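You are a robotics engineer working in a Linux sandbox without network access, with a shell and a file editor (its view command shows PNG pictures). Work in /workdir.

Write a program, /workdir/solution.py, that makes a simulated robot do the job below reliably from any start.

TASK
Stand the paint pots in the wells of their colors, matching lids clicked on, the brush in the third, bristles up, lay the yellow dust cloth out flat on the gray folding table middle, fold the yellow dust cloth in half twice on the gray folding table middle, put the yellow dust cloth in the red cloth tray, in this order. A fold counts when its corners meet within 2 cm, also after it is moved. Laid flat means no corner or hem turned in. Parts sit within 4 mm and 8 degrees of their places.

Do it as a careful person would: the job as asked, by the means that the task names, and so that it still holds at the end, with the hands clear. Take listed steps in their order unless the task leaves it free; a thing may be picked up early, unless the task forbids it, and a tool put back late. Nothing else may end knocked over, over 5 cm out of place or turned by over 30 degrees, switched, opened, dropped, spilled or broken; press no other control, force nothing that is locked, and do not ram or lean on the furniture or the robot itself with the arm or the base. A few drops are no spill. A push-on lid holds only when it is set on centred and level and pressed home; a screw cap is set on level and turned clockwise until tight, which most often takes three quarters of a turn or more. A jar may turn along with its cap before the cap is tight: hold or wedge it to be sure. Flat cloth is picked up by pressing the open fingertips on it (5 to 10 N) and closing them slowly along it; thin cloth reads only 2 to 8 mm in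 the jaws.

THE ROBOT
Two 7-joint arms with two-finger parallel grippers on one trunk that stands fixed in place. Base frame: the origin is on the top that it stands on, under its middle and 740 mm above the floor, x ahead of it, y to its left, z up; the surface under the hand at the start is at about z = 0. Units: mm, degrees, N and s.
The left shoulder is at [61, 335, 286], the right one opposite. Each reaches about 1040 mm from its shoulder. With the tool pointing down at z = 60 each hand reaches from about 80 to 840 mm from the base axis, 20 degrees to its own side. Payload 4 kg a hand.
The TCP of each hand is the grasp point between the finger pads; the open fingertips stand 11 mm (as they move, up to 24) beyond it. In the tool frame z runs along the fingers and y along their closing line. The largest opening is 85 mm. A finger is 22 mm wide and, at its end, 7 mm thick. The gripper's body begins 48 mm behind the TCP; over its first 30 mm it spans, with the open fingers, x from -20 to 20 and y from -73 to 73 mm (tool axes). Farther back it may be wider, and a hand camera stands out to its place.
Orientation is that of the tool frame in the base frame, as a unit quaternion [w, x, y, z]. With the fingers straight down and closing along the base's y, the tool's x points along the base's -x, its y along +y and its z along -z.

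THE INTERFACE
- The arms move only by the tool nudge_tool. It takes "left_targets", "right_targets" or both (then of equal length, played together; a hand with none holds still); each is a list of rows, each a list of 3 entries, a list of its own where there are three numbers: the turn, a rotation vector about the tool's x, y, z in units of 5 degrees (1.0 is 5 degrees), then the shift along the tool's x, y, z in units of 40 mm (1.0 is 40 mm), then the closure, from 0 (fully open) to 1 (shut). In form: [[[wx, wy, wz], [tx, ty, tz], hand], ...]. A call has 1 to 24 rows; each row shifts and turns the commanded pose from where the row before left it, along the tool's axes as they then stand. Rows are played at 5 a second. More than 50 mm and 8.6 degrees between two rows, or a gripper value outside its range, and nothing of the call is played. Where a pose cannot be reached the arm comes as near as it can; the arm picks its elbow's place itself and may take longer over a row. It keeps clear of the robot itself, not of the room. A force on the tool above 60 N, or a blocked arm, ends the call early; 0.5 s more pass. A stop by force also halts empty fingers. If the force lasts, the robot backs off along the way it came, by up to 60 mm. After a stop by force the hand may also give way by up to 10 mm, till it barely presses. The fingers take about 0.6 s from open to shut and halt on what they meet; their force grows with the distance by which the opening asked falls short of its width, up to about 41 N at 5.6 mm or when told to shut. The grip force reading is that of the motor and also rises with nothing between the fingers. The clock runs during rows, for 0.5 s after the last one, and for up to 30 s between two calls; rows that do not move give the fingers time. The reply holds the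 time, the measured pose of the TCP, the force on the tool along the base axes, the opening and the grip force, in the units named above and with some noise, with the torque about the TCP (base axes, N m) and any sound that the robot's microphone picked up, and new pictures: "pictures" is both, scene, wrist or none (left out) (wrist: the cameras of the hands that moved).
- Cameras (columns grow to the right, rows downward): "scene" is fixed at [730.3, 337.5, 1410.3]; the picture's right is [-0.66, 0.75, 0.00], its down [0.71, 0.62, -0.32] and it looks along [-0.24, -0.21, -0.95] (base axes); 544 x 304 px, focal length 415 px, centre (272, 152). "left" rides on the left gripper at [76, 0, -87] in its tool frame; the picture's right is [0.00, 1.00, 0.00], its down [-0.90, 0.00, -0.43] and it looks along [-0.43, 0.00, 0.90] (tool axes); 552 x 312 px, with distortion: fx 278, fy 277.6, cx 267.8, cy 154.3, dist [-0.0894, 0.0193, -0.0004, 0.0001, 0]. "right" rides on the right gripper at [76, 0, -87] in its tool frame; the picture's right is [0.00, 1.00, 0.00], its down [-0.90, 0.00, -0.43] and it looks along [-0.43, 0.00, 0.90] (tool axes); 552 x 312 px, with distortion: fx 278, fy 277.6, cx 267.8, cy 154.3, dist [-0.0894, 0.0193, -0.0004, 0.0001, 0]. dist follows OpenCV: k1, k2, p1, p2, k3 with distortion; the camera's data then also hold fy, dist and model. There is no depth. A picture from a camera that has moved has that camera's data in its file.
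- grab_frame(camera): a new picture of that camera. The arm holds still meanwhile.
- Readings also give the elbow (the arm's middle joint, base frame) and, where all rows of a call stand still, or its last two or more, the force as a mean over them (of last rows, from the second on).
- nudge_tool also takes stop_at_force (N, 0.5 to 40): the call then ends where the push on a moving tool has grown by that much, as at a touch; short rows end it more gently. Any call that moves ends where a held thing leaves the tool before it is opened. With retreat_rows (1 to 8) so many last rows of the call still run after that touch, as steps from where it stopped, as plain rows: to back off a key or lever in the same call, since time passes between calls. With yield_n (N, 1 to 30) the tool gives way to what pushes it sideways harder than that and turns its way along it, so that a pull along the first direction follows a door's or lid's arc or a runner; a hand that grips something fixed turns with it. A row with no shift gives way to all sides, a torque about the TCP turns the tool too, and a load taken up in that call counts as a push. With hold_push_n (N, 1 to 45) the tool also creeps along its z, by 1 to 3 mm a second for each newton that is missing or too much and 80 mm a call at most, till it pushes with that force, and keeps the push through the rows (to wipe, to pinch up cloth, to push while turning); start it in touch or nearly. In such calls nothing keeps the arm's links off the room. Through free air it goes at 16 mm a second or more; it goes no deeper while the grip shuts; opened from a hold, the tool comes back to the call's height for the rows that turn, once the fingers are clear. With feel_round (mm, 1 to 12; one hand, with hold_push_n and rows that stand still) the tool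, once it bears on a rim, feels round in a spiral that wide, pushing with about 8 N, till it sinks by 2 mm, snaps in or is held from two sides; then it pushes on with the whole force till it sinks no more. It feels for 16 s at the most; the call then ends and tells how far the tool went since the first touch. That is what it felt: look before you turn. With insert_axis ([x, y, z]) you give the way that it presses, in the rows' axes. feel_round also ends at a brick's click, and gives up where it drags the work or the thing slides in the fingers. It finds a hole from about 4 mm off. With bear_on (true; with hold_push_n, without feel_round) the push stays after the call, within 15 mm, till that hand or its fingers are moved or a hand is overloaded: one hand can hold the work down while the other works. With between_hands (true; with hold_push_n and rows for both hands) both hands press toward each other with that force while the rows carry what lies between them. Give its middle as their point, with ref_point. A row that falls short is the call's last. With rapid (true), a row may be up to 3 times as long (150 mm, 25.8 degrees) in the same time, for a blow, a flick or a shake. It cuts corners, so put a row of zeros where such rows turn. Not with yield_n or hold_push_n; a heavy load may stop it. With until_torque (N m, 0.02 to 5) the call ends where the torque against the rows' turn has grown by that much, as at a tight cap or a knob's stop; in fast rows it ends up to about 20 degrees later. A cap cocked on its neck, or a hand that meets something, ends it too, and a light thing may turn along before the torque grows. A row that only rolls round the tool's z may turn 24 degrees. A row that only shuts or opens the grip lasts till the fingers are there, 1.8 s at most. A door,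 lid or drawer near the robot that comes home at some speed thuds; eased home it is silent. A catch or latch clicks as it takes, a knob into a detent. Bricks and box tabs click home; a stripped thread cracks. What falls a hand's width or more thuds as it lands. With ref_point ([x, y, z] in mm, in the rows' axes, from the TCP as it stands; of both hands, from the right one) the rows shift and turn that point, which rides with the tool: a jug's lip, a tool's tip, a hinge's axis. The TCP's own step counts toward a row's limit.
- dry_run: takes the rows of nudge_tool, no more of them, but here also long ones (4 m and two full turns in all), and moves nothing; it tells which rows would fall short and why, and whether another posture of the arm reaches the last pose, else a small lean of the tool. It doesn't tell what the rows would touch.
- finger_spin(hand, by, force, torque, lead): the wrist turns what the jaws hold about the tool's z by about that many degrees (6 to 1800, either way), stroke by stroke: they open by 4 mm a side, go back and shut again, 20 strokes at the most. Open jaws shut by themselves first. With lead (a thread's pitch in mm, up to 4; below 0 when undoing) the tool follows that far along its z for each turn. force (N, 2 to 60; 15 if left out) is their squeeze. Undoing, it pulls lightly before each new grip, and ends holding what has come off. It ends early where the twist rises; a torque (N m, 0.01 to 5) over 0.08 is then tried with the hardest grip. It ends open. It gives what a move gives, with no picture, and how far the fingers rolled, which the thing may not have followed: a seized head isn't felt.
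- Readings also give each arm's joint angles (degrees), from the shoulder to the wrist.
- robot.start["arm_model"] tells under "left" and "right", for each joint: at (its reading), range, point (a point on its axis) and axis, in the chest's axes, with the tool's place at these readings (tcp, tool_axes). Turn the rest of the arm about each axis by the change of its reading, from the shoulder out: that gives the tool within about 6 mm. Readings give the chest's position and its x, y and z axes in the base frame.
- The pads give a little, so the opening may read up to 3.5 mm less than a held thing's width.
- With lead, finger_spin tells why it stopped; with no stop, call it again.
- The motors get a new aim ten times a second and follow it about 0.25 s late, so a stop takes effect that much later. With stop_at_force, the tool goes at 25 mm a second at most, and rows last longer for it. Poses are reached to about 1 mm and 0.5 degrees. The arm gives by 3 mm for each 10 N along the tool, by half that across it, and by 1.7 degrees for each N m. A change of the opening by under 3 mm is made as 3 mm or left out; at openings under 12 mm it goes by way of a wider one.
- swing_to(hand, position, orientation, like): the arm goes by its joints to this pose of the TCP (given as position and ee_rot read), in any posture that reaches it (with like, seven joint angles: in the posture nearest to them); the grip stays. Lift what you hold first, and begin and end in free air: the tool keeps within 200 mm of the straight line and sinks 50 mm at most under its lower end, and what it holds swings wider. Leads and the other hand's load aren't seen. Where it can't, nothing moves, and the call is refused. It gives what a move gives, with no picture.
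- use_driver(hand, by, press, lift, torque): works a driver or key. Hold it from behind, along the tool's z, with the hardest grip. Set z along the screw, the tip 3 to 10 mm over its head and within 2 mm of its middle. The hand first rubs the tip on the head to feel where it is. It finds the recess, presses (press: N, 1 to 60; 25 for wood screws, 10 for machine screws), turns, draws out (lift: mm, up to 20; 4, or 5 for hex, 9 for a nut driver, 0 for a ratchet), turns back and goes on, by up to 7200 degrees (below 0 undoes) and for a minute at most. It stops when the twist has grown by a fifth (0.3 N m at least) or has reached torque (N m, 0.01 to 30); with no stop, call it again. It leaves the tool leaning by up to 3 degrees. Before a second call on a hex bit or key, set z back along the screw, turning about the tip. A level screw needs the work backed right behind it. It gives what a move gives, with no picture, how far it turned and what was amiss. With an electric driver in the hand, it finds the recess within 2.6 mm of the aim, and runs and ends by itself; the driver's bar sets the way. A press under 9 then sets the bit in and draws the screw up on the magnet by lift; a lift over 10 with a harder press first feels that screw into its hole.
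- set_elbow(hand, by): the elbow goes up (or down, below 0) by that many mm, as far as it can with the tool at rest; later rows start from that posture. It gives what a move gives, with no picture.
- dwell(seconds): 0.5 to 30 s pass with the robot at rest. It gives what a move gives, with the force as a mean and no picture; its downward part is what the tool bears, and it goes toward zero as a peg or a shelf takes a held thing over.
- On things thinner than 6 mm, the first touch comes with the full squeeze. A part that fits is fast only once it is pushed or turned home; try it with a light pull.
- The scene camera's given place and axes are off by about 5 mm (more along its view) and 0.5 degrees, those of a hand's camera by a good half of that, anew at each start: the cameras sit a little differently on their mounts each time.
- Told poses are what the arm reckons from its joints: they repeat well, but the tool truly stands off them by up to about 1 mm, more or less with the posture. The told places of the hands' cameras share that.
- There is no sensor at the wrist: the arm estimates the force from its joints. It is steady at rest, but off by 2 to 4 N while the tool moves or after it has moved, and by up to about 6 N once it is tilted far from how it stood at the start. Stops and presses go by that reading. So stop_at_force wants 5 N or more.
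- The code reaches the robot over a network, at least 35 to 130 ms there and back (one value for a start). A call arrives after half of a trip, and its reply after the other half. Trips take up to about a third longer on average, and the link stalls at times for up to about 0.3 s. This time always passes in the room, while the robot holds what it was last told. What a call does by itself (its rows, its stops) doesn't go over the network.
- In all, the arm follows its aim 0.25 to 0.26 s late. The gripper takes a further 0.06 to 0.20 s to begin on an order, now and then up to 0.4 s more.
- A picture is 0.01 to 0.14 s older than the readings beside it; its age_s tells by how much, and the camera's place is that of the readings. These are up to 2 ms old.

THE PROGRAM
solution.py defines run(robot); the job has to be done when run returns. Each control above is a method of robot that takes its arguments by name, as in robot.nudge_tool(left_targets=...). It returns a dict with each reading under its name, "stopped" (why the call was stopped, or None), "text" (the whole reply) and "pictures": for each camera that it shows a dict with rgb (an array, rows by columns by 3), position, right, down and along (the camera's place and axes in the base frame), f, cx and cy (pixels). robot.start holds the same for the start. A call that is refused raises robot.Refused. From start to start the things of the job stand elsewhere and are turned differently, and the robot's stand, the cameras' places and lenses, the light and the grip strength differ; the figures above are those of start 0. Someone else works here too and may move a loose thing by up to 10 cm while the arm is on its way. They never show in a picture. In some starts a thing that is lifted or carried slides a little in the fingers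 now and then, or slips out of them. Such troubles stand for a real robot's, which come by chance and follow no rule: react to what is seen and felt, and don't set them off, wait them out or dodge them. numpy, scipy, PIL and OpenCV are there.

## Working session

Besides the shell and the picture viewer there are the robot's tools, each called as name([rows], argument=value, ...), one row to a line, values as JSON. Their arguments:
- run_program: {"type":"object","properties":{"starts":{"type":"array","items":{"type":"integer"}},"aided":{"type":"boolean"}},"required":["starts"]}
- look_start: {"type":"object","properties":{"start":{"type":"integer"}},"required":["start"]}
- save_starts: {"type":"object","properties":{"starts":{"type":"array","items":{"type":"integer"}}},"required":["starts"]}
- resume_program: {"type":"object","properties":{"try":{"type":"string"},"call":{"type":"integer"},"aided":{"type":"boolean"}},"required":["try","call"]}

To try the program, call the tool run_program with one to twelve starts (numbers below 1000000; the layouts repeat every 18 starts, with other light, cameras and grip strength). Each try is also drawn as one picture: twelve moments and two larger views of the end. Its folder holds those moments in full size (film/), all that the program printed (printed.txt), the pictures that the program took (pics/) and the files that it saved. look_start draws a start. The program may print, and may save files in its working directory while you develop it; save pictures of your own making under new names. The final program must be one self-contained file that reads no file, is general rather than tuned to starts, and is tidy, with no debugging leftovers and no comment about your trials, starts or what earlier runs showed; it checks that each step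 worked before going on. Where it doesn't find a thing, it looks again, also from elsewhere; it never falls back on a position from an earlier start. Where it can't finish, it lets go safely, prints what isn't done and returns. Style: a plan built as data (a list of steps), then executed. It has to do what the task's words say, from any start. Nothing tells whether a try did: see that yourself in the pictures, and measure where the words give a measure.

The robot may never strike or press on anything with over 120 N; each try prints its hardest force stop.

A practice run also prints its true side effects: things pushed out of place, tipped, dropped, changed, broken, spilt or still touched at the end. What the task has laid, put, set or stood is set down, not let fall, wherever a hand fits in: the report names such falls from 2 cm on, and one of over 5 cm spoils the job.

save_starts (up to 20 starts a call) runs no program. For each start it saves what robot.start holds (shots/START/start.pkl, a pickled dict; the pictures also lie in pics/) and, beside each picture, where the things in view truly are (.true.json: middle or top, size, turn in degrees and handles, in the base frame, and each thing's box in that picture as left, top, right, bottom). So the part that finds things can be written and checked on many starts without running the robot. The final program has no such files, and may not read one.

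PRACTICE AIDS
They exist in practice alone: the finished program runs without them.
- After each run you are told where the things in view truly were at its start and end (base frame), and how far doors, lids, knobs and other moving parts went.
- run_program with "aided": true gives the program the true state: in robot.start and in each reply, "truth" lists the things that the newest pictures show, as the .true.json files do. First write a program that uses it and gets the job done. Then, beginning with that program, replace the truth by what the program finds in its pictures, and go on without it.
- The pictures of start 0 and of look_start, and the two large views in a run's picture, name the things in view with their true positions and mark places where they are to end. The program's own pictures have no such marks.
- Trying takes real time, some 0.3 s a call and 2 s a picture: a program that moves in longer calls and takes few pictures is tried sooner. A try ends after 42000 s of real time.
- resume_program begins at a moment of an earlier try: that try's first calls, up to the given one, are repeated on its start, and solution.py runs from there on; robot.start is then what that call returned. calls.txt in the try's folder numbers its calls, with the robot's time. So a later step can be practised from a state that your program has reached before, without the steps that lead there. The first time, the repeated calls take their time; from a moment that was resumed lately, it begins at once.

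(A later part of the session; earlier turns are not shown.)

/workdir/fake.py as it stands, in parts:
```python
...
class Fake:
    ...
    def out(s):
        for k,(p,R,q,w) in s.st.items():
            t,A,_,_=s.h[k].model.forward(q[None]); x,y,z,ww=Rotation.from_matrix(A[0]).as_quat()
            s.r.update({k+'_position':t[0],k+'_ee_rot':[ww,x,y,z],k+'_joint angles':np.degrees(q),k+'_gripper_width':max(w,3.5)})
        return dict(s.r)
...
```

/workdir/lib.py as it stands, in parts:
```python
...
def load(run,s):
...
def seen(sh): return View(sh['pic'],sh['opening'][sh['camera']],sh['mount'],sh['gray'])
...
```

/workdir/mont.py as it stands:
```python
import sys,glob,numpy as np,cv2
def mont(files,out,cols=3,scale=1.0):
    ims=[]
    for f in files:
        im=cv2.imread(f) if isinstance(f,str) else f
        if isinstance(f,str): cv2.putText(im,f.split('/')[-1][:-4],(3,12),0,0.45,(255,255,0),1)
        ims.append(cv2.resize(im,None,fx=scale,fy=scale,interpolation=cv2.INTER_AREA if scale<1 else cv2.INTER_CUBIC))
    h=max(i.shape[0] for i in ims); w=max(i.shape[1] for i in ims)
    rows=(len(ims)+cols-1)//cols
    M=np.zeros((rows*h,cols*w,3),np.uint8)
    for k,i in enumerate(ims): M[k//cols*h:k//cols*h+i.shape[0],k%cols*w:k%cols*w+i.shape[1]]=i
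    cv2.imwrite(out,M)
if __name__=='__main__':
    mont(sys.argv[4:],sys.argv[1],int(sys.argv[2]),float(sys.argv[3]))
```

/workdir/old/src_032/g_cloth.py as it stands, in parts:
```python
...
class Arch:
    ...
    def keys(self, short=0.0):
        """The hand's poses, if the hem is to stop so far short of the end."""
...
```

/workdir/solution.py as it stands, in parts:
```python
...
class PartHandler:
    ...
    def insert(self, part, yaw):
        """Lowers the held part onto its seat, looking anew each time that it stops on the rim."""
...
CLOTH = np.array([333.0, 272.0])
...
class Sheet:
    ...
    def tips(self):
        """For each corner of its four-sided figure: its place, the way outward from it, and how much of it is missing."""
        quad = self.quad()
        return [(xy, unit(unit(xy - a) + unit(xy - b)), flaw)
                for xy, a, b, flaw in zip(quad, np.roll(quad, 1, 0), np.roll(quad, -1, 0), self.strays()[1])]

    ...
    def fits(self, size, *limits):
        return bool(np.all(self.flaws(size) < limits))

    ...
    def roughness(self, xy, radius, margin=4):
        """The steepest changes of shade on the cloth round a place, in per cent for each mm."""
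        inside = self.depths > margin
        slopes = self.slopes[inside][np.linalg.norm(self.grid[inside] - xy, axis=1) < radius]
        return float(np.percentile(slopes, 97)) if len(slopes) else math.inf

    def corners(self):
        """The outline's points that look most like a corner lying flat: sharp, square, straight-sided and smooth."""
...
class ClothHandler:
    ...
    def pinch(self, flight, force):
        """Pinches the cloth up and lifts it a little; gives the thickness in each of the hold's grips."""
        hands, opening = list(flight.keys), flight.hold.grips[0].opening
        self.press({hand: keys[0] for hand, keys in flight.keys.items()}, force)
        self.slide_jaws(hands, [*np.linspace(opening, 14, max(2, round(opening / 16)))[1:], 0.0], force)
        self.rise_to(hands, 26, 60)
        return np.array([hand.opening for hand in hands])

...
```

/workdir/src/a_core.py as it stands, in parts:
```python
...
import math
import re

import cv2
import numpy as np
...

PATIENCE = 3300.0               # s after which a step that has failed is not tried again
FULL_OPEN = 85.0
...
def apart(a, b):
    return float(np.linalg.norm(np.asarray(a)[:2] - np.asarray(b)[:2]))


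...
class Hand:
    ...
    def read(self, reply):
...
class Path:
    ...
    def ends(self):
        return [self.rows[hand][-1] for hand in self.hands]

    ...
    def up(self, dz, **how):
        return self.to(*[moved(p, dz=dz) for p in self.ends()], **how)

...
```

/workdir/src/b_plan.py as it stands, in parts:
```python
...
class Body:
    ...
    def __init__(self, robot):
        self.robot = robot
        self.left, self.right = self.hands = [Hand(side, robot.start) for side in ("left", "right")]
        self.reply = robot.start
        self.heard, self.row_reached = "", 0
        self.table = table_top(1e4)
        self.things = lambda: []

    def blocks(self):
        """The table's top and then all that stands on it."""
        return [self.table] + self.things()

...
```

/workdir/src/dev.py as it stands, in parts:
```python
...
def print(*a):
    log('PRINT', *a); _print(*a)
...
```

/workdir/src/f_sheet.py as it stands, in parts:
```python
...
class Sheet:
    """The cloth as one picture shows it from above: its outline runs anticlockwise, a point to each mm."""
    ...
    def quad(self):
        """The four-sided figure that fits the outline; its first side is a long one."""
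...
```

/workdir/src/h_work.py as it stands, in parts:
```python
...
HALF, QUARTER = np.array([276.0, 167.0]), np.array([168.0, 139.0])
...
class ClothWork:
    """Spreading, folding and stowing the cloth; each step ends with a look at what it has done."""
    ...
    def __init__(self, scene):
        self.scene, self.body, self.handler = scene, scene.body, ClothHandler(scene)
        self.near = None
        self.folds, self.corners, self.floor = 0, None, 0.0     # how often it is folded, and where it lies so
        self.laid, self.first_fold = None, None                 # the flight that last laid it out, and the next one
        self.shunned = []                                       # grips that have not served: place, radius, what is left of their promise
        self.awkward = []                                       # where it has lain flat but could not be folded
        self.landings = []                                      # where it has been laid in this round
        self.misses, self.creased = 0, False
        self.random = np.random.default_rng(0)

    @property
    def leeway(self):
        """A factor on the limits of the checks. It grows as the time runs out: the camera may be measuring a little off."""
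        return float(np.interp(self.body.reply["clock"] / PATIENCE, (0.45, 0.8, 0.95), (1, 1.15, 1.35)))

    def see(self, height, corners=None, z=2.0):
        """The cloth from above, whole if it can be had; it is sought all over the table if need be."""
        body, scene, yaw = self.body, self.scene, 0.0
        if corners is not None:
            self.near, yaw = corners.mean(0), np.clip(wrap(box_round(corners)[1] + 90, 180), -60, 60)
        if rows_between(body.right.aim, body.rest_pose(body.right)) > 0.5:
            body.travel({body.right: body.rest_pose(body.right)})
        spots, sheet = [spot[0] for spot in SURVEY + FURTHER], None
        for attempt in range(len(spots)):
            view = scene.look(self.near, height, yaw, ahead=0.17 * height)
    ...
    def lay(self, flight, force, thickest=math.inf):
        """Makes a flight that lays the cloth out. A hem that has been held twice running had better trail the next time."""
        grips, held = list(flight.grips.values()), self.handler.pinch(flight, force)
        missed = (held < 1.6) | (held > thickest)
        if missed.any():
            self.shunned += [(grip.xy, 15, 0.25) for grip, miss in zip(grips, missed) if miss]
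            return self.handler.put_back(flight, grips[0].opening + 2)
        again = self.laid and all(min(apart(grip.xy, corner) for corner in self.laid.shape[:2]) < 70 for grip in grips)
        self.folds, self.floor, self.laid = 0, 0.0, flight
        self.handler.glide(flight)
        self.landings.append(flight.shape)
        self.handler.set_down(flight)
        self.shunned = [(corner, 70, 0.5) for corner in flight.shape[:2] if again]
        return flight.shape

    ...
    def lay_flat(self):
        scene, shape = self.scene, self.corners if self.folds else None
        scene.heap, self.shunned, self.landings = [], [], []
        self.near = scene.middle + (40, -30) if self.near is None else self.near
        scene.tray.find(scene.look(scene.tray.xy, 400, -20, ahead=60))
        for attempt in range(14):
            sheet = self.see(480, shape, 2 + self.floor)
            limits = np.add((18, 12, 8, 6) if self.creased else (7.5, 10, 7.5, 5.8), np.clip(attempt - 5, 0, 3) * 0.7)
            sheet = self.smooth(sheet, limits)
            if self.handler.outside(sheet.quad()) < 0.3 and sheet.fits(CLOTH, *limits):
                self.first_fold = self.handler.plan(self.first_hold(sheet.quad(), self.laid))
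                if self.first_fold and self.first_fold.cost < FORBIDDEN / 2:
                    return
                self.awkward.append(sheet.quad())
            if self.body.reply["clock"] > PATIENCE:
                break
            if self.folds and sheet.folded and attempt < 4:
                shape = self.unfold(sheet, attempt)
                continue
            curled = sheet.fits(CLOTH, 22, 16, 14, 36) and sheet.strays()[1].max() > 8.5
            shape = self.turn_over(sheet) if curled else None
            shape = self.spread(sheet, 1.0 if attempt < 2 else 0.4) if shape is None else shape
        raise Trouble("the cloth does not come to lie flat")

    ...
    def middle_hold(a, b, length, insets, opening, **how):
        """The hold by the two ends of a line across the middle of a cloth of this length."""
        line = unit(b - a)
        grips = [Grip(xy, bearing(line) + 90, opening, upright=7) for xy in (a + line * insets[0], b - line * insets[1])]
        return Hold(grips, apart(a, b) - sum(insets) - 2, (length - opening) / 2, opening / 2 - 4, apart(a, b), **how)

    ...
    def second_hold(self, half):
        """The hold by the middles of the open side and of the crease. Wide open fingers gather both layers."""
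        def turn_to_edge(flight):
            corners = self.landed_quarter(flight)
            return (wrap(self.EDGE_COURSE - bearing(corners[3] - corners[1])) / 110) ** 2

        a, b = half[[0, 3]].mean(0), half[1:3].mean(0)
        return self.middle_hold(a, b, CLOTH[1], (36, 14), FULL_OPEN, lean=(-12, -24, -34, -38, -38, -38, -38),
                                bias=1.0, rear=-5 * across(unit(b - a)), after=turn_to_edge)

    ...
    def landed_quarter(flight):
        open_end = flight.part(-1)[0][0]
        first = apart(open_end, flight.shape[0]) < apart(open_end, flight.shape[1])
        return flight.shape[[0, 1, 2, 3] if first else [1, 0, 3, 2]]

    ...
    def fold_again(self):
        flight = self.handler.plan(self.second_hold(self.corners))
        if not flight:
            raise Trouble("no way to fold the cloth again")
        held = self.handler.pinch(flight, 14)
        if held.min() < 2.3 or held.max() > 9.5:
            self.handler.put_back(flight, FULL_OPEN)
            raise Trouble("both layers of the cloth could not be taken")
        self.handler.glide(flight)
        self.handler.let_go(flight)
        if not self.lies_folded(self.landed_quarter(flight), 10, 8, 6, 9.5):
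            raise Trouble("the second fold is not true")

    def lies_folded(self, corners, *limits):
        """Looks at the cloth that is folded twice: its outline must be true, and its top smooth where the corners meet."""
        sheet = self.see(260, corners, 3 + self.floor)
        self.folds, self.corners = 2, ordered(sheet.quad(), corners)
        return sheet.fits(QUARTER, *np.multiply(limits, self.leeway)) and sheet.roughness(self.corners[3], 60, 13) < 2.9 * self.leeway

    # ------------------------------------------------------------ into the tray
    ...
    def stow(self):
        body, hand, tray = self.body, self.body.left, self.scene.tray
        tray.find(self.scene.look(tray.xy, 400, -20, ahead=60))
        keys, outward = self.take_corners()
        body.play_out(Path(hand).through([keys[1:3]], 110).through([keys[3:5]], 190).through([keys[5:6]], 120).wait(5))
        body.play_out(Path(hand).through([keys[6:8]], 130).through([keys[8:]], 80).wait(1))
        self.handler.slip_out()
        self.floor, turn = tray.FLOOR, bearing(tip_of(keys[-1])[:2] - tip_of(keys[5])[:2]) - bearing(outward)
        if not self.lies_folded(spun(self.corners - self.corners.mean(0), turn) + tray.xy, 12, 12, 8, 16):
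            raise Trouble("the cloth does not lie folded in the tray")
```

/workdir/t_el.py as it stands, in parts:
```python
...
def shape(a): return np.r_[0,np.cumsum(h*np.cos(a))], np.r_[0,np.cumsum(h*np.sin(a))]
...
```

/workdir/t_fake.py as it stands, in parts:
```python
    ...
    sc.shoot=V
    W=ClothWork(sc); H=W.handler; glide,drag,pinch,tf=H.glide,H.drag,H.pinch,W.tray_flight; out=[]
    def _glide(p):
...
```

```bash
cd /workdir; cat src/e_parts.py; wc -l src/[a-i]_*.py
```

```text
# ---------------------------------------------------------------- looking about

SURVEY = (((430, 330), 450, 0), ((640, 300), 450, 0), ((540, 20), 430, -20))
FURTHER = (((560, 440), 340, 30), ((700, 160), 340, -10), ((340, 400), 340, 20), ((400, 130), 340, -20),
           ((700, 420), 340, 10), ((480, -120), 380, -40), ((260, 60), 400, -20))
HALF_TABLE = np.array([540.0, 450.0])


class Scene:
    """What the left hand's camera has shown of the table and the things on it."""

    def __init__(self, body):
        self.body, self.hand = body, body.left
        self.mount, self.gray = np.zeros(6), None
        self.holder, self.tray = Holder(), Tray()
        self.parts = {part.name: part for part in (
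            Pot("cream pot", "cream"), Pot("green pot", "green"), Lid("cream lid", "cream"), Lid("green lid", "green"),
            Brush("brush", "handle"))}
        self.seated, self.heap, self.middle = [], [], None
        body.things = self.blocks

    def blocks(self, without=()):
        things = [thing for thing in (self.holder, self.tray, *self.parts.values()) if thing not in without]
        return [piece for thing in things if thing.xy is not None for piece in thing.blocks] + self.heap

    def shoot(self, hand=None):
        hand = hand or self.hand
        picture = self.body.robot.grab_frame(camera=hand.side)["pictures"][hand.side]
        view = View(picture, hand.opening, self.mount * (hand is self.hand), np.ones(3) if self.gray is None else self.gray)
        if self.gray is None:
            colours = view.plan(0, view.place, 150, 5)[1].reshape(-1, 3)
            shade, red, blue = np.median(colours, 0)
            self.gray = np.exp(shade + np.array([red, 0, blue]))
            view.balance(self.gray)
        return view

    def look(self, xy, height, yaw=None, tilt=CAMERA_TILT, ahead=0.0):
        """A picture from above with this place so far ahead of its middle, taken in an easy pose near the one asked for."""
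        hand = self.hand
        yaw = hand.outward(xy) / 2 if yaw is None else yaw
        options = np.array(list(itertools.product((0, -25, 25, -50, 50, -80, 80), (0, -8, 8, -16, 16, -24), (0, -40))))
        poses = np.array([view_pose(xy[:2] - heading(yaw + turn) * ahead, height + lower, yaw + turn, tilt + more)
                          for turn, more, lower in options])
        costs = self.body.rate({hand: poses[:, None]}) + ((options / [50, 12, 40]) ** 2).sum(1)
        self.body.travel({hand: poses[np.argmin(costs)]})
        self.body.play(Path(hand).wait(1))
        return self.shoot()

    def follow_holder(self, view):
        seen = self.holder.find(view)
        for part in self.seated if seen else ():
            part.xy = self.holder.well(part.colour)
        return seen

    def assign(self, parts, views, near, reach, foot=0.0):
        """Seeks these parts round a place, no two of them on one spot; gives those that were found."""
        grid = np.mgrid[-reach:reach:4.0, -reach:reach:4.0].reshape(2, -1).T + near[:2]
        taken = [piece for thing in (self.holder, *self.parts.values()) if thing not in parts and thing.xy is not None
                 and not (foot and thing is self.holder) for piece in thing.blocks]
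        grid = grid[plan_gap(grid, np.array(taken)).min(1) > 6] if taken else grid
        options = [[(score, xy) for score, xy in sightings(part, views, grid, foot) if score > part.LEAST_MATCH]
                   + [(0.0, None)] for part in parts]

        def worth(choice):
            places = [xy for _, xy in choice if xy is not None]
            return sum(score for score, _ in choice) - any(apart(a, b) < 32 for a, b in itertools.combinations(places, 2))

        found = []
        for part, (_, xy) in zip(parts, max(itertools.product(*options), key=worth)):
            if xy is not None:
                part.xy, part.foot = xy, foot
                found.append(part)
        return found

    def mark_heap(self, views):
        """Notes where the crumpled cloth lies, to keep clear of it."""
        cells = np.zeros((0, 2))
        for view in views:
            grid, colours, seen = view.plan(10, (320, 80), 360, 6)
            cells = np.vstack([cells, grid[opened((likeness(colours, "yellow") > 0.4) & seen, 1)]])
        spots, counts = np.unique(np.round(cells / 45) * 45, axis=0, return_counts=True)
        self.heap = [block(xy, xy, 20, 35) for xy in spots[counts > 30]]

    def survey(self):
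        """Finds the table's edges and all that stands on it, and learns how the camera sits."""
        body, parts = self.body, list(self.parts.values())
        body.travel({self.hand: view_pose(*SURVEY[0]), body.right: body.rest_pose(body.right)})
        views, calibrated = [], False
        for count, spot in enumerate(SURVEY + FURTHER, 1):
            views.append(self.look(*spot))
            for box in (self.holder, self.tray):
                if box.xy is None or apart(box.xy, views[-1].place) < 200:
                    box.find(views[-1], views[-1].place, 400)
            if count < len(SURVEY) or self.holder.xy is None:
                continue
            if not calibrated:
                calibrated = self.calibrate()
                for view in views:
                    view.mount(self.mount)
            edges = table_edge(views, 0, (100, 480)), table_edge(views, 1, (280, 680))
            if len(self.assign(parts, views, np.array([520, 200]), 420)) == len(parts) and None not in edges \
                    and self.tray.xy is not None:
                break
        if self.holder.xy is None or None in edges:
            raise Trouble("the pot holder or the table's edges were not found")
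        self.middle = np.array(edges) - HALF_TABLE
        body.table = table_top(edges[1])
        self.mark_heap(views)

    def calibrate(self):
        """Learns how the camera sits from pictures of the holder from four sides."""
        views = []
        for yaw, height, tilt in ((-100, 250, 20), (-10, 240, 25), (80, 250, 20), (10, 250, 5)):
            views.append(self.look(self.holder.xy, height, yaw, tilt))
            self.holder.find(views[-1])
        mount, miss = self.holder.calibrate(views)
        if miss < 1.5:
            self.mount = mount
            views[-1].mount(mount)
            self.holder.find(views[-1])
        return miss < 1.5

    def fallen(self, part, view):
        """How a part lies, if this picture and two closer ones show that it has fallen over; else None."""
        grid, colours, seen = view.plan(part.WIDTH, view.place, 400, 6)
        spots = grid[(likeness(colours, part.colour) > 0.4) & seen][:1500]
        for other in self.parts.values():
            if other is not part and other.xy is not None:
                spots = spots[np.linalg.norm(spots - other.xy, axis=1) > other.WIDTH / 2 + 8]
        if not part.STRIPES or not len(spots):
            return None
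        heights = part.WIDTH / 2 + self.holder.TOP * 0.8 * (plan_gap(spots, np.array(self.holder.blocks)).min(1) < 0)
        lie, score = best_lie(part, [view], np.array([(*xy, z, course, 0) for xy, z in zip(spots, heights) for course in range(0, 360, 20)]))
        if score < 0.66:
            return None
        yaw = min(self.hand.yaws(lie, lie[3]), key=lambda yaw: abs(yaw - self.hand.outward(lie)))
        views = [self.look(lie, 230, yaw, tilt, ahead=20) for tilt in (CAMERA_TILT + 8, -4)]
        lie, score = max((best_lie(part, views, np.array([lie + (0, 0, 0, turn, 0)])) for turn in (0, 180)), key=lambda found: found[1])
        return lie if score > 0.64 else None

    def seek(self, part):
        """Looks for a loose part where it was last known, and then all over the table. If it has fallen over, gives how it lies."""
        for spot in (((part.xy, 330),) if part.xy is not None else ()) + SURVEY + FURTHER:
            view = self.look(*spot)
            if apart(view.place, self.holder.xy) < 160:
                self.follow_holder(view)
            lie = self.fallen(part, view)
            if lie is not None:
                return lie
            loose = [other for other in self.parts.values() if other not in self.seated
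                     and (other is part or other.xy is not None and apart(other.xy, view.place) < 200)]
            for foot in (0.0, self.holder.TOP):
                near, reach = (self.holder.xy, 100) if foot else (view.place, 400)
                if part in self.assign([part] if foot else loose, [view], near, reach, foot):
                    return None
        raise Trouble(f"the {part.name} was not found")


# ---------------------------------------------------------------- handling pots, lids and the brush

class PartHandler:
    """The left hand's work with things that stand."""

    def __init__(self, scene):
        self.scene, self.body, self.hand = scene, scene.body, scene.hand
        self.grasp = None                                   # the held part's foot and axis, in the tool's axes
        self.doubts = 0                                     # how often in a row a part could not be measured

    @staticmethod
    def held_at(part, xy, foot, yaw, lean, room=0.0):
        """The hand's pose when the part stands so in its fingers, which are open by some room."""
        p = tip_pose(xy, foot + part.GRIP + 11 * math.sin(math.radians(abs(lean))), yaw, heading(yaw) * lean, part.WIDTH)
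        return moved(p, heading(yaw) * math.tan(math.radians(lean)) * min(12.0, (part.HEIGHT - part.GRIP) / 2),
                     opening=min(FULL_OPEN, part.WIDTH + room))

    def seat(self, part):
        """Where a part belongs: the place, the height of the rim that it has to pass, and that of its underside."""
        holder = self.scene.holder
        if isinstance(part, Lid):
            return self.pot_of(part).xy, holder.FLOOR + Pot.HEIGHT, holder.FLOOR + Pot.HEIGHT - Lid.DEPTH
        return holder.well(part.colour), holder.TOP, holder.FLOOR

    def pot_of(self, lid):
        return self.scene.parts[f"{lid.colour} pot"]

    def others(self, part):
        return self.scene.blocks([part, self.pot_of(part)] if isinstance(part, Lid) else [part])

    def holds(self, part):
        """The cheapest way to hold a part from where it stands to its seat: two headings and a lean."""
        hand, leans, row = self.hand, (0, -7, 7, -14, 14, -22, 22, -30, 30), self.scene.holder.yaw
        goal, _, floor = self.seat(part)
        picks = hand.outward(part.xy) + np.arange(-135, 136, 15)
        places = np.array([yaw + turn for yaw in hand.yaws(goal, row) for turn in (0, -20, 20)])
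        costs = []
        for xy, foot, yaws, room, back in ((part.xy, part.foot, picks, 26, 0), (goal, floor, places, 14, 45)):
            lows = [self.held_at(part, xy, foot, yaw, lean, room) for lean in leans for yaw in yaws]
            ways = [[moved(low, -heading(low[3]) * back, 110 - back), moved(low, dz=25), low] for low in lows]
            costs.append(Rehearsal(hand, ways, [self.body.table] + self.others(part), steps=1).cost.reshape(len(leans), -1))
        total = costs[0][:, :, None] + costs[1][:, None] + (np.array(leans)[:, None, None] / 7) ** 2 \
            + ((picks[:, None] - places) / 120) ** 2 + ((picks[:, None] - hand.aim[3]) / 150) ** 2 \
            + (wrap(places - row) / 25) ** 2
        lean, pick, place = np.unravel_index(np.argmin(total), total.shape)
        if total.min() >= FORBIDDEN:
            raise Trouble(f"no way to hold the {part.name}")
        return picks[pick], places[place], leans[lean]

    def still_there(self, part, within):
        """Measures a part that stands under the hand; tells whether it was near where it was thought to be."""
        view, was = self.scene.shoot(), part.xy
        place, share = part.fit(view, part.place)
        if share < 0.55 and self.scene.assign([part], [view], was, 140, part.foot):
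            place, share = part.fit(view, part.place)
        self.doubts = self.doubts + 1 if share < 0.45 else 0
        if self.doubts:
            raise Trouble(f"the {part.name} is not where it was")
        part.xy = place[:2]
        return apart(part.xy, was) < within

    def pick(self, part):
        """Closes the fingers on a part; gives the heading with which to set it down."""
        body, hand = self.body, self.hand
        for _ in range(4):
            yaw, end_yaw, lean = self.holds(part)

            def low(room=26):
                return self.held_at(part, part.xy, part.foot, yaw, lean, room)

            body.travel({hand: moved(low(FULL_OPEN), dz=max(105, part.HEIGHT + 35) - part.GRIP)})
            if not self.still_there(part, 12):
                continue
            body.play(Path(hand).to(moved(low(), dz=part.HEIGHT - part.GRIP + 14)).wait(1))
            if not self.still_there(part, 8):
                continue
            body.play(Path(hand).to(moved(low(), dz=part.HEIGHT - part.GRIP + 6)))
            if body.play(Path(hand).to(low(), speed=25), stop_at_force=12) or not self.still_there(part, 3):
                body.play(Path(hand).up(part.HEIGHT + 20, speed=120))
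                continue
            body.play(Path(hand).grip(part.WIDTH - part.SQUEEZE, 2).wait(2))
            if abs(hand.opening - part.WIDTH) > 3:
                raise Trouble(f"the fingers missed the {part.name}")
            self.note_grasp(part.place)
            return end_yaw
        raise Trouble(f"the {part.name} could not be reached")

    def note_grasp(self, place):
        upward = Rotation.from_rotvec(place[3:], degrees=True).apply((0, 0, 1))
        self.grasp = np.array([place[:3] - self.hand.pose[:3], upward]) @ axes_of(self.hand.pose)

    def held_place(self):
        foot, upward = self.grasp @ axes_of(self.hand.pose).T
        tilt = unit(np.cross((0, 0, 1), upward)) * math.degrees(math.acos(min(1.0, upward[2])))
        return np.r_[self.hand.pose[:3] + foot, tilt]

    def upright_at(self, xy, foot, yaw):
        """The pose with this heading in which the held part stands upright at a place."""
        axes = Rotation.from_rotvec(-self.held_place()[3:], degrees=True).as_matrix() @ axes_of(self.hand.pose)
        turn = yaw - pose_of(np.zeros(3), axes, yaw, 0)[3]
        axes = Rotation.from_rotvec((0, 0, turn), degrees=True).as_matrix() @ axes
        return pose_of(np.r_[xy, foot] - axes @ self.grasp[0], axes, yaw, self.hand.aim[6])

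    def carry(self, part, hover, foot):
        """Takes the held part, low and round the other things, to a pose in which its underside is this high."""
        start, ways, extra = self.hand.aim, [], []
        side, lifted = np.r_[unit(across(hover - start)), np.zeros(5)], self.held_place()[2] + 20
        for low, bow in itertools.product((24, 52, 88, 124), (0, -50, 50, -100, 100, -160, 160)):
            keys = start + np.outer([0, 0, 0.35, 0.7, 1, 1], hover - start) + np.outer([0, 0, bow, bow, 0, 0], side)
            keys[1:5, 2] = hover[2] - foot + np.maximum(low, [lifted, lifted, foot, foot])
            ways.append(keys), extra.append(low / 30 + abs(bow) / 80)
        ways, others = np.array(ways), np.array(self.scene.blocks([part]))
        steps = ways[:, 1:-1, None] + np.diff(ways[:, 1:], axis=1)[:, :, None] * np.linspace(0, 1, 9)[:, None]
        steps = steps.reshape(len(ways), -1, 7)
        above = steps[..., 2:3] - hover[2] + foot - others[:, 5]
        room = np.maximum(plan_gap(steps, others) - part.WIDTH / 2, above * 0.7)
        cost = Rehearsal(self.hand, ways, [self.body.table, *others], from_here=True).cost + extra \
            + 3 * squeeze(room.min((1, 2)), 6, 20)
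        way = ways[np.argmin(cost) if cost.min() < FORBIDDEN else -7]
        self.move(part, Path(self.hand).to(way[1], speed=90).through([way[2:]], 130).wait(1))

    def move(self, part, path):
        if self.body.play(path) or self.hand.opening < part.WIDTH - 3:
            part.xy, part.foot = self.hand.pose[:2], 0.0
            raise Trouble(f"the {part.name} slipped from the fingers")

    def sight(self, part):
        """Measures, in one picture, how the part lies in the fingers and where its seat is; tells whether the seat showed."""
        scene, axes = self.scene, axes_of(self.hand.pose)
        view, was = scene.shoot(), self.held_place()
        slides = [np.r_[axes[:, i] * size, 0, 0, 0] for i, size in enumerate((4, 0.3, 4))]
        place, share = part.fit(view, was, np.array(slides[::2] + [slides[1], np.r_[0, 0, 0, axes[:, 1] * 2]]), search=(3, 5.4))
        if share > 0.45:
            change = place - was
            change[3:] *= np.linalg.norm(change[3:]) > 2.5
            self.note_grasp(was + change * (0.5 if np.linalg.norm(change) < 2 else 1))
        seen = scene.follow_holder(view)
        if isinstance(part, Lid):
            pot = self.pot_of(part)
            place, share = pot.fit(view, pot.place, hidden=scene.holder.TOP - scene.holder.FLOOR)
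            seen = share > 0.5
            pot.xy = place[:2] if seen else pot.xy
        return seen

    def insert(self, part, yaw):
        """Lowers the held part onto its seat, looking anew each time that it stops on the rim."""
        body, hand = self.body, self.hand
        for offset in ((0, 0), (0, 0), (0, 0), (1.2, 0), (-1.2, 0), (0, 1.2), (0, -1.2)):
            goal, rim, floor = self.seat(part)
            self.carry(part, self.upright_at(goal - heading(yaw) * (part.WIDTH / 2 + 20), rim + 30, yaw), rim + 30)
            if not self.sight(part):
                self.move(part, Path(hand).up(130).wait(1))
                self.sight(part)
                continue
            if apart(goal, self.seat(part)[0]) > 10:
                continue
            goal = self.seat(part)[0] + offset
            self.move(part, Path(hand).to(self.upright_at(goal, rim + 22, yaw), speed=110)
                      .to(self.upright_at(goal, rim + 5, yaw), speed=70).wait(1))
            body.heard = ""
            for _ in range(2):
                body.play(Path(hand).to(self.upright_at(goal, floor - 4, yaw), speed=20), stop_at_force=6)
                body.play(Path(hand).wait(1))
                if self.held_place()[2] < floor + (rim - floor) * 0.55 or "snap" in body.heard:
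                    return
                if self.held_place()[2] < rim + 1.5:
                    break
            self.move(part, Path(hand).up(14, speed=70))
        raise Trouble(f"the {part.name} does not go into its place")

    def release(self, part):
        self.body.play(Path(self.hand).grip(part.WIDTH + 14, 2).wait(1))
        self.body.play(Path(self.hand).up(max(60, part.HEIGHT - part.GRIP + 20), speed=120).wait(1))
        self.grasp = None

    def click_home(self, lid):
        """Presses on the middle of a lid, harder and harder, till it snaps."""
        body, hand = self.body, self.hand
        top = tip_pose(lid.xy, lid.foot + lid.HEIGHT + 7, hand.aim[3], hand.aim[4:6])
        body.play(Path(hand).grip(0, 2).to(top, speed=120))
        body.play(Path(hand).up(-14, speed=20), stop_at_force=8)
        for force in (20, 33, 45):
            if "snap" not in body.heard:
                body.play(Path(hand).wait(8), hold_push_n=force)
        if "snap" not in body.heard:
            body.play(Path(hand).up(-2.5, rows=4).wait(2))
        body.play(Path(hand).up(20, speed=50).up(45).grip(lid.WIDTH + 14, 2))
        return "snap" in body.heard

    def sits(self, part):
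        """Whether a picture shows the part on its seat."""
        view = self.scene.shoot()
        place, share = part.fit(view, part.place, hidden=self.scene.holder.TOP - part.foot)
        self.scene.follow_holder(view)
        return share > 0.4 and apart(place, self.scene.holder.well(part.colour)) < 3.5

    def free_spot(self, part):
        spots = self.scene.holder.xy + np.mgrid[-200:61:20, 100:301:20].reshape(2, -1).T
        return spots[np.argmax(np.minimum(plan_gap(spots, np.array(self.scene.blocks([part]))).min(1), 110))]

    def put_down(self, part):
        """Stands a part that is still held on a free spot of the table."""
        spot = self.free_spot(part)
        self.carry(part, self.upright_at(spot, 30, self.hand.aim[3]), 30)
        self.body.play(Path(self.hand).up(-45, speed=25), stop_at_force=6)
        part.xy, part.foot = spot, 0.0

    def stand_up(self, part, lie):
        """Takes a fallen part by its sides, slanting from its top end, and swings it upright onto a free spot."""
        body, hand, spot, ways, costs = self.body, self.hand, self.free_spot(part), [], []

        def round_middle(middle, yaw, lean, depth):
            p = tip_pose(middle, middle[2], yaw, lean, part.WIDTH)
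            return moved(p + np.r_[axes_of(p)[:, 2] * depth, np.zeros(4)], opening=part.WIDTH + 22)

        for yaw, share, depth, turn in itertools.product(hand.yaws(lie, lie[3]), (0.22, 0.35, 0.5, 0.62), (1, 0.4),
                                                         range(-180, 181, 45)):
            swing, past = 90 - lie[4], depth * (part.WIDTH / 2 - 10)
            low = round_middle(lie, yaw, -heading(lie[3]) * swing * share, past)
            end = round_middle((*spot, part.HEIGHT / 2 + 10), yaw + turn, heading(lie[3] + turn) * swing * (1 - share), past)
            ways.append([moved(low, dz=SAFE_HEIGHT), moved(low, dz=part.WIDTH), low, moved(low, dz=100), moved(end, dz=70), end])
            costs.append(abs(turn) / 90 + 4 * abs(share - 0.5) - 2 * depth)
        costs = Rehearsal(hand, ways, [body.table] + self.others(part)).cost + costs
        if costs.min() >= FORBIDDEN / 2:
            raise Trouble(f"the {part.name} lies where the fingers do not fit")
        way = np.array(ways[np.argmin(costs)])
        body.travel({hand: way[0]})
        body.play(Path(hand).to(way[1], speed=120))
        if body.play(Path(hand).to(way[2], speed=25), stop_at_force=10):
            body.play(Path(hand).up(4))
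        body.play(Path(hand).grip(part.WIDTH - part.SQUEEZE, 3).wait(2))
        way[:, 6] = hand.aim[6]
        self.move(part, Path(hand).to(way[3], speed=90).through([way[4:]], 130).wait(1))
        body.play(Path(hand).up(-25, speed=20), stop_at_force=6)
        part.xy, part.foot = spot, 0.0
        self.release(part)

    def dislodge(self, part):
        """Takes a part that leans on the holder or the tray by its sides, and sets it on a free spot."""
        body, hand, scene = self.body, self.hand, self.scene
        round_it = part.xy + 20 * np.array([heading(angle) for angle in range(0, 360, 10)])
        downhill = round_it[np.argmax(plan_gap(round_it, np.array(scene.holder.blocks + scene.tray.blocks)).min(1))] - part.xy
        options = list(itertools.product(hand.yaws(part.xy, bearing(downhill)), (0, -25, 25, -50, 50), (0, -12, 12)))
        lows = [tip_pose(part.xy + unit(downhill) * 3, max(9.0, part.GRIP), yaw + turn, heading(yaw + turn) * lean, part.WIDTH + 26)
                for yaw, turn, lean in options]
        costs = Rehearsal(hand, [[moved(low, dz=SAFE_HEIGHT), moved(low, dz=20)] for low in lows], [body.table] + self.others(part)).cost
        low = lows[np.argmin(costs + [(turn / 20) ** 2 + (lean / 10) ** 2 for _, turn, lean in options])]
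        body.travel({hand: moved(low, dz=SAFE_HEIGHT)})
        body.play(Path(hand).to(moved(low, dz=part.HEIGHT + 25), speed=120))
        if body.play(Path(hand).to(low, speed=25), stop_at_force=8):
            body.play(Path(hand).up(3))
        body.play(Path(hand).grip(part.WIDTH - part.SQUEEZE, 3).wait(2))
        self.note_grasp(level(part.xy))
        self.put_down(part)
        self.release(part)

    def fit_in(self, name):
        """Takes a part to its seat; raises Trouble where several tries have failed."""
        scene, hand, part = self.scene, self.hand, self.scene.parts[name]
        for attempt in range(9):
            try:
                if attempt or part.xy is None:
                    self.recover(part)
                self.insert(part, self.pick(part))
                part.xy, _, part.foot = self.seat(part)
                self.release(part)
                if isinstance(part, Lid) and "snap" not in self.body.heard and not self.click_home(part):
                    raise Trouble("the lid did not click")
                if not self.sits(part):
                    raise Trouble(f"the {name} does not sit in its place")
                scene.seated.append(part)
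                return
            except Trouble as trouble:
                print(f"{name}: {trouble}")
                if self.grasp is not None and hand.opening > part.WIDTH - 2.5:
                    with contextlib.suppress(Trouble):
                        self.put_down(part)
                self.release(part)
        raise Trouble("all tries failed")

    def recover(self, part):
        """Finds a part again, on its seat or elsewhere, and stands it up if it has fallen over."""
        if part.xy is not None and part.foot > 1:
            view = self.scene.look(part.xy, 240)
            self.scene.follow_holder(view)
            if part.fit(view, part.place, hidden=self.scene.holder.TOP - part.foot)[1] > 0.55:
                return
        lie = self.scene.seek(part)
        if lie is not None:
            self.stand_up(part, lie)
        elif self.doubts >= 2:
            self.dislodge(part)
   279 src/a_core.py
   382 src/b_plan.py
   184 src/c_sight.py
   320 src/d_things.py
   452 src/e_parts.py
   184 src/f_sheet.py
   461 src/g_cloth.py
   386 src/h_work.py
    63 src/i_main.py
  2711 total
```

```bash
cd /workdir; cat /tmp/ed.py; python3 - <<'E'
import sys; sys.path.insert(0,'/tmp')
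def sub(f,a,b):
    s=open('src/'+f).read(); assert s.count(a)==1,(f,a,s.count(a)); open('src/'+f,'w').write(s.replace(a,b))
sub('a_core.py','import re\n','import re\nimport time\n')
sub('a_core.py','PATIENCE = 3300.0               # s after which a step that has failed is not tried again',
    "PATIENCE = (4500.0, 18500.0)    # s, by the robot's clock and by the computer's, after which a failed step is not tried again")
sub('b_plan.py','''        self.reply = robot.start
''','''        self.reply, self.begun = robot.start, time.time()
''')
sub('b_plan.py','''    def blocks(self):
        """The table's top and then all''','''    @property
    def fatigue(self):
        """The share of the patience that is used up."""
        return max(self.reply["clock"] / PATIENCE[0], (time.time() - self.begun) / PATIENCE[1])

    def blocks(self):
        """The table's top and then all''')
sub('h_work.py','np.interp(self.body.reply["clock"] / PATIENCE, (0.45, 0.8, 0.95), (1, 1.15, 1.35))','np.interp(self.body.fatigue, (0.5, 0.75, 0.9), (1, 1.15, 1.35))')
sub('h_work.py','if self.body.reply["clock"] > PATIENCE:','if self.body.fatigue > 1:')
sub('i_main.py','body.reply["clock"] > PATIENCE','body.fatigue > 1')
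sub('h_work.py','''        self.misses, self.creased = 0, False
''','''        self.misses, self.rounds, self.creased = 0, 0, False
''')
sub('h_work.py','''        """Makes a flight that lays the cloth out. A hem that has been held twice running had better trail the next time."""''',
'''        """Makes a flight that lays the cloth out. A hem that proves short, or is held twice running, had better trail the next time."""''')
sub('h_work.py','''        self.shunned = [(corner, 70, 0.5) for corner in flight.shape[:2] if again]
''','''        ends = [keys[-1] for keys in flight.keys.values()]
        short = apart(ends[0], ends[-1]) < flight.hold.span - 14
        self.shunned = [(corner, 70, 0.5) for corner in flight.shape[:2] if again or short]
''')
sub('h_work.py','''        """The hold by the middles of the open side and of the crease. Wide open fingers gather both layers."""''',
'''        """The hold by the middles of the open side and of the crease. Wide open fingers gather both layers.

        The half that leads comes underneath and falls a little short; the bias makes up for that."""''')
sub('h_work.py','''        return self.middle_hold(a, b, CLOTH[1], (36, 14), FULL_OPEN, lean=(-12, -24, -34, -38, -38, -38, -38),
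                                bias=1.0,''','''        return self.middle_hold(a, b, CLOTH[1], ((36, 16)[self.rounds % 2], 14), FULL_OPEN, lean=(-12, -24, -34, -38, -38, -38, -38),
                                bias=3.5,''')
sub('h_work.py','''        held = self.handler.pinch(flight, 14)
''','''        self.rounds += 1
        held = self.handler.pinch(flight, 14)
''')
sub('h_work.py','self.lies_folded(self.landed_quarter(flight), 10, 8, 6, 9.5)','self.lies_folded(self.landed_quarter(flight), (10, 8, 7, 9.5), 6)')
sub('h_work.py','''    def lies_folded(self, corners, *limits):
        """Looks at the cloth that is folded twice: its outline must be true, and its top smooth where the corners meet."""''',
'''    def lies_folded(self, corners, limits, bluntest):
        """Looks at the cloth that is folded twice: its outline must be true, and it must be pointed and smooth where the corners meet."""''')
sub('h_work.py','''        return sheet.fits(QUARTER, *np.multiply(limits, self.leeway)) and sheet.roughness(self.corners[3], 60, 13) < 2.9 * self.leeway
''','''        tip, _, blunt = min(sheet.tips(), key=lambda tip: apart(tip[0], self.corners[3]))
        flaws = np.r_[sheet.flaws(QUARTER), blunt, sheet.roughness(tip, 60, 13)]
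        return bool(np.all(flaws < np.r_[limits, bluntest, 2.9] * self.leeway))
''')
sub('h_work.py','+ tray.xy, 12, 12, 8, 16):','+ tray.xy, (12, 12, 8, 16), 14):')
E
./build.sh; grep -n "def apart" -A3 src/a_core.py; python3 -m pyflakes solution.py 2>&1 | head; (python3 t_fake.py 0 2 4 6 8 > /tmp/f1.txt 2>&1 &); python3 t_fake.py 1 3 5 7 9; sleep 10; cat /tmp/f1.txt
```

```text
def sub(p,old,new):
    s=open(p).read(); assert s.count(old)==1,(p,s.count(old),old[:70]); open(p,'w').write(s.replace(old,new))
def cut(p,a,b,new):
    s=open(p).read(); assert s.count(a)==1,(p,s.count(a),a); i=s.index(a); j=s.index(b,i) if b else len(s); open(p,'w').write(s[:i]+new+s[j:])
36:def apart(a, b):
37-    return float(np.linalg.norm(np.asarray(a)[:2] - np.asarray(b)[:2]))
38-
39-
python3.13: No module named pyflakes
1  [200 100] 238 s | 2c s243 2@33 3@35: 11 at [230 130] c-45 o0.05 6s | fold: 6 at [240  70] c-15 o0.00 9s | fold: 3 at [220  40] c45 o0.00 3s | tray:2
3  [250  50] 305 s | 2c s191 0@57 1@38: 12 at [230 -40] c60 o0.15 6s | fold: 13 at [290  80] c135 o0.02 5s | 2c s300: 11 at [270  80] c-45 o0.04 5s | turn_over True 57s | fold: 10 at [230  80] c45 o0.00 8s | fold: 5 at [250  50] c60 o0.00 3s | tray:1
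5  [250  50] 310 s | 2c s191 2@36 3@32: 10 at [270  50] c-60 o0.01 5s | fold: 4 at [270  50] c-75 o0.00 7s | 2c s239: 5 at [290  20] c60 o0.05 7s | turn_over True 64s | fold: 9 at [270  50] c30 o0.00 7s | fold: 4 at [250  50] c60 o0.00 3s | tray:2
7  [200 150] 251 s | 2c s304 3@35 1@34: 22 at [270 120] c135 o0.11 24s | fold: 19 at [240 150] c45 o0.00 10s | fold: 10 at [220 150] c-105 o0.00 6s | tray:0
9  [150  50] 238 s | 2c s243 2@32 3@33: 21 at [250  20] c-90 o0.14 10s | fold: 9 at [230  80] c-15 o0.00 6s | fold: 3 at [230  50] c45 o0.00 3s | tray:2
0  [200 100] 240 s | 2c s243 2@25 3@34: 9 at [230 100] c-45 o0.03 6s | fold: 6 at [240  70] c-15 o0.00 11s | fold: 3 at [220  40] c45 o0.00 3s | tray:1
2  [150 100] 275 s | 2c s243 2@33 3@27: 21 at [210 100] c-45 o0.07 5s | 2c s243: 14 at [230 100] c-60 o0.10 6s | fold: 9 at [230  70] c-15 o0.00 6s | fold: 5 at [190  40] c30 o0.00 2s | tray:1
4  [200 150] 335 s | 2c s191 2@34 3@72: 12 at [250 120] c-45 o0.06 5s | fold: 17 at [210 120] c-60 o0.00 13s | 2c s239: 18 at [290  60] c90 o0.26 7s | turn_over True 70s | fold: 16 at [260 120] c-90 o0.00 6s | fold: 5 at [220 120] c0 o0.00 3s | tray:1 | SWING
6  [200 150] 242 s | 2c s243 2@32 3@31: 9 at [230 120] c-45 o0.05 6s | fold: 9 at [260 150] c-30 o0.00 18s | fold: 5 at [240  90] c45 o0.00 6s | SWING | tray:2
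8  [200 100] 238 s | 2c s243 2@33 3@34: 10 at [230 100] c-45 o0.03 6s | fold: 6 at [240  70] c-15 o0.00 11s | fold: 3 at [220  40] c45 o0.00 3s | tray:1
```

```bash
cd /workdir; sed -i 's/W=ClothWork(sc); H=W.handler;/W=ClothWork(sc); W.rounds=int(os.environ.get("R",0)); H=W.handler;/' t_fake.py; (R=1 python3 t_fake.py 0 2 4 6 8 10 12 14 16 > /tmp/f1.txt 2>&1 &); R=1 python3 t_fake.py 1 3 5 7 9 11 13 15 17 | sed 's/.*| fold: \(.*| fold.*\)/\1/' | cut -c1-200; sleep 30; cat /tmp/f1.txt | sed 's/.*| fold: \(.*| fold.*\)/\1/' | cut -c1-200
cat > /tmp/t_lf.py <<'E'
import pickle,sys,types
sys.path.insert(0,'/workdir')
from lib import *
out=[]
for sp,name,tray,sh in sorted(pickle.load(open('quarters.pk','rb')),key=lambda t:(t[2],t[0])):
    C=np.array(sh['truth']['yellow dust cloth']['own_corners'])[:,:2]; z=Sheet(seen(sh),C.mean(0),z=7 if tray else 3); q=z.quad()
    q=np.roll(q,3-int(np.argmin(np.linalg.norm(q-C.mean(0),axis=1))),0)
    r=[]
    for lee in (1,1.15,1.35):
        w=types.SimpleNamespace(see=lambda *a:z,floor=0,leeway=lee)
        r.append(ClothWork.lies_folded(w,q,*(((12,12,8,16),14) if tray else ((10,8,7,9.5),6))))
    out.append(f"{sp}{'T' if tray else ''}{'+'*sum(r)}")
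print(*out)
E
python3 /tmp/t_lf.py
```

```text
4 at [240  70] c-15 o0.00 6s | fold: 2 at [220  70] c45 o0.00 3s | tray:2
9 at [250  80] c-90 o0.00 5s | split | split | NOPAT | split | fold: 2 at [250  50] c15 o0.00 2s | tray:1
6 at [250  20] c45 o0.00 8s | fold: 3 at [270  50] c60 o0.00 4s | tray:2
16 at [240 150] c45 o0.00 8s | fold: 6 at [240  90] c60 o0.00 4s | tray:1
7 at [230  80] c-15 o0.00 7s | fold: 2 at [210 -10] c60 o0.00 3s | tray:2
5 at [270 120] c-15 o0.00 5s | fold: 3 at [270 120] c45 o0.00 3s | tray:1 | SWING
8 at [270  50] c-90 o0.00 7s | fold: 1 at [250  50] c15 o0.00 2s | tray:2
10 at [280 180] c-15 o0.00 6s | fold: 3 at [240  90] c45 o0.00 2s | tray:1
7 at [270 100] c-90 o0.00 5s | fold: 2 at [250 100] c15 o0.00 2s | tray:2
4 at [240  70] c-15 o0.00 5s | fold: 2 at [220  70] c45 o0.00 2s | tray:1
8 at [230  70] c-15 o0.00 7s | fold: 9 at [230 100] c-120 o0.00 2s | tray:2
16 at [260 120] c-90 o0.00 5s | fold: 4 at [220 120] c0 o0.00 2s | tray:1 | SWING
5 at [280 150] c-15 o0.00 9s | fold: 3 at [240  90] c45 o0.00 3s | tray:2
4 at [240  70] c-15 o0.00 7s | fold: 2 at [220  70] c45 o0.00 3s | tray:1
2 at [290  40] c0 o0.00 7s | fold: 2 at [270  70] c60 o0.00 4s | tray:2
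2 at [290  40] c0 o0.00 7s | fold: 2 at [270  70] c60 o0.00 3s | tray:1
7 at [240  70] c-15 o0.00 5s | fold: 2 at [220  70] c45 o0.00 3s | tray:2
4 at [240  70] c-15 o0.00 7s | fold: 2 at [220  70] c45 o0.00 3s | tray:1
10+++ 10+++ 11+++ 11+++ 13+++ 13+++ 14+++ 14++ 15+++ 15+++ 16+++ 17+++ 17++ 17+++ 18+++ 19+ 19 20+++ 20+++ 21+++ 21+ 22 23+++ 23++ 23+ 23+ 24 24 24 27 28 30 30 31 33 33 35 35 37 38 42 50 53 63 69 84+++ 9T+++ 10T+++ 10T+++ 10T+++ 11T+++ 11T+++ 12T+++ 12T+++ 13T+++ 14T+++ 15T+++ 16T+++ 18T+++ 24T++ 33T
```

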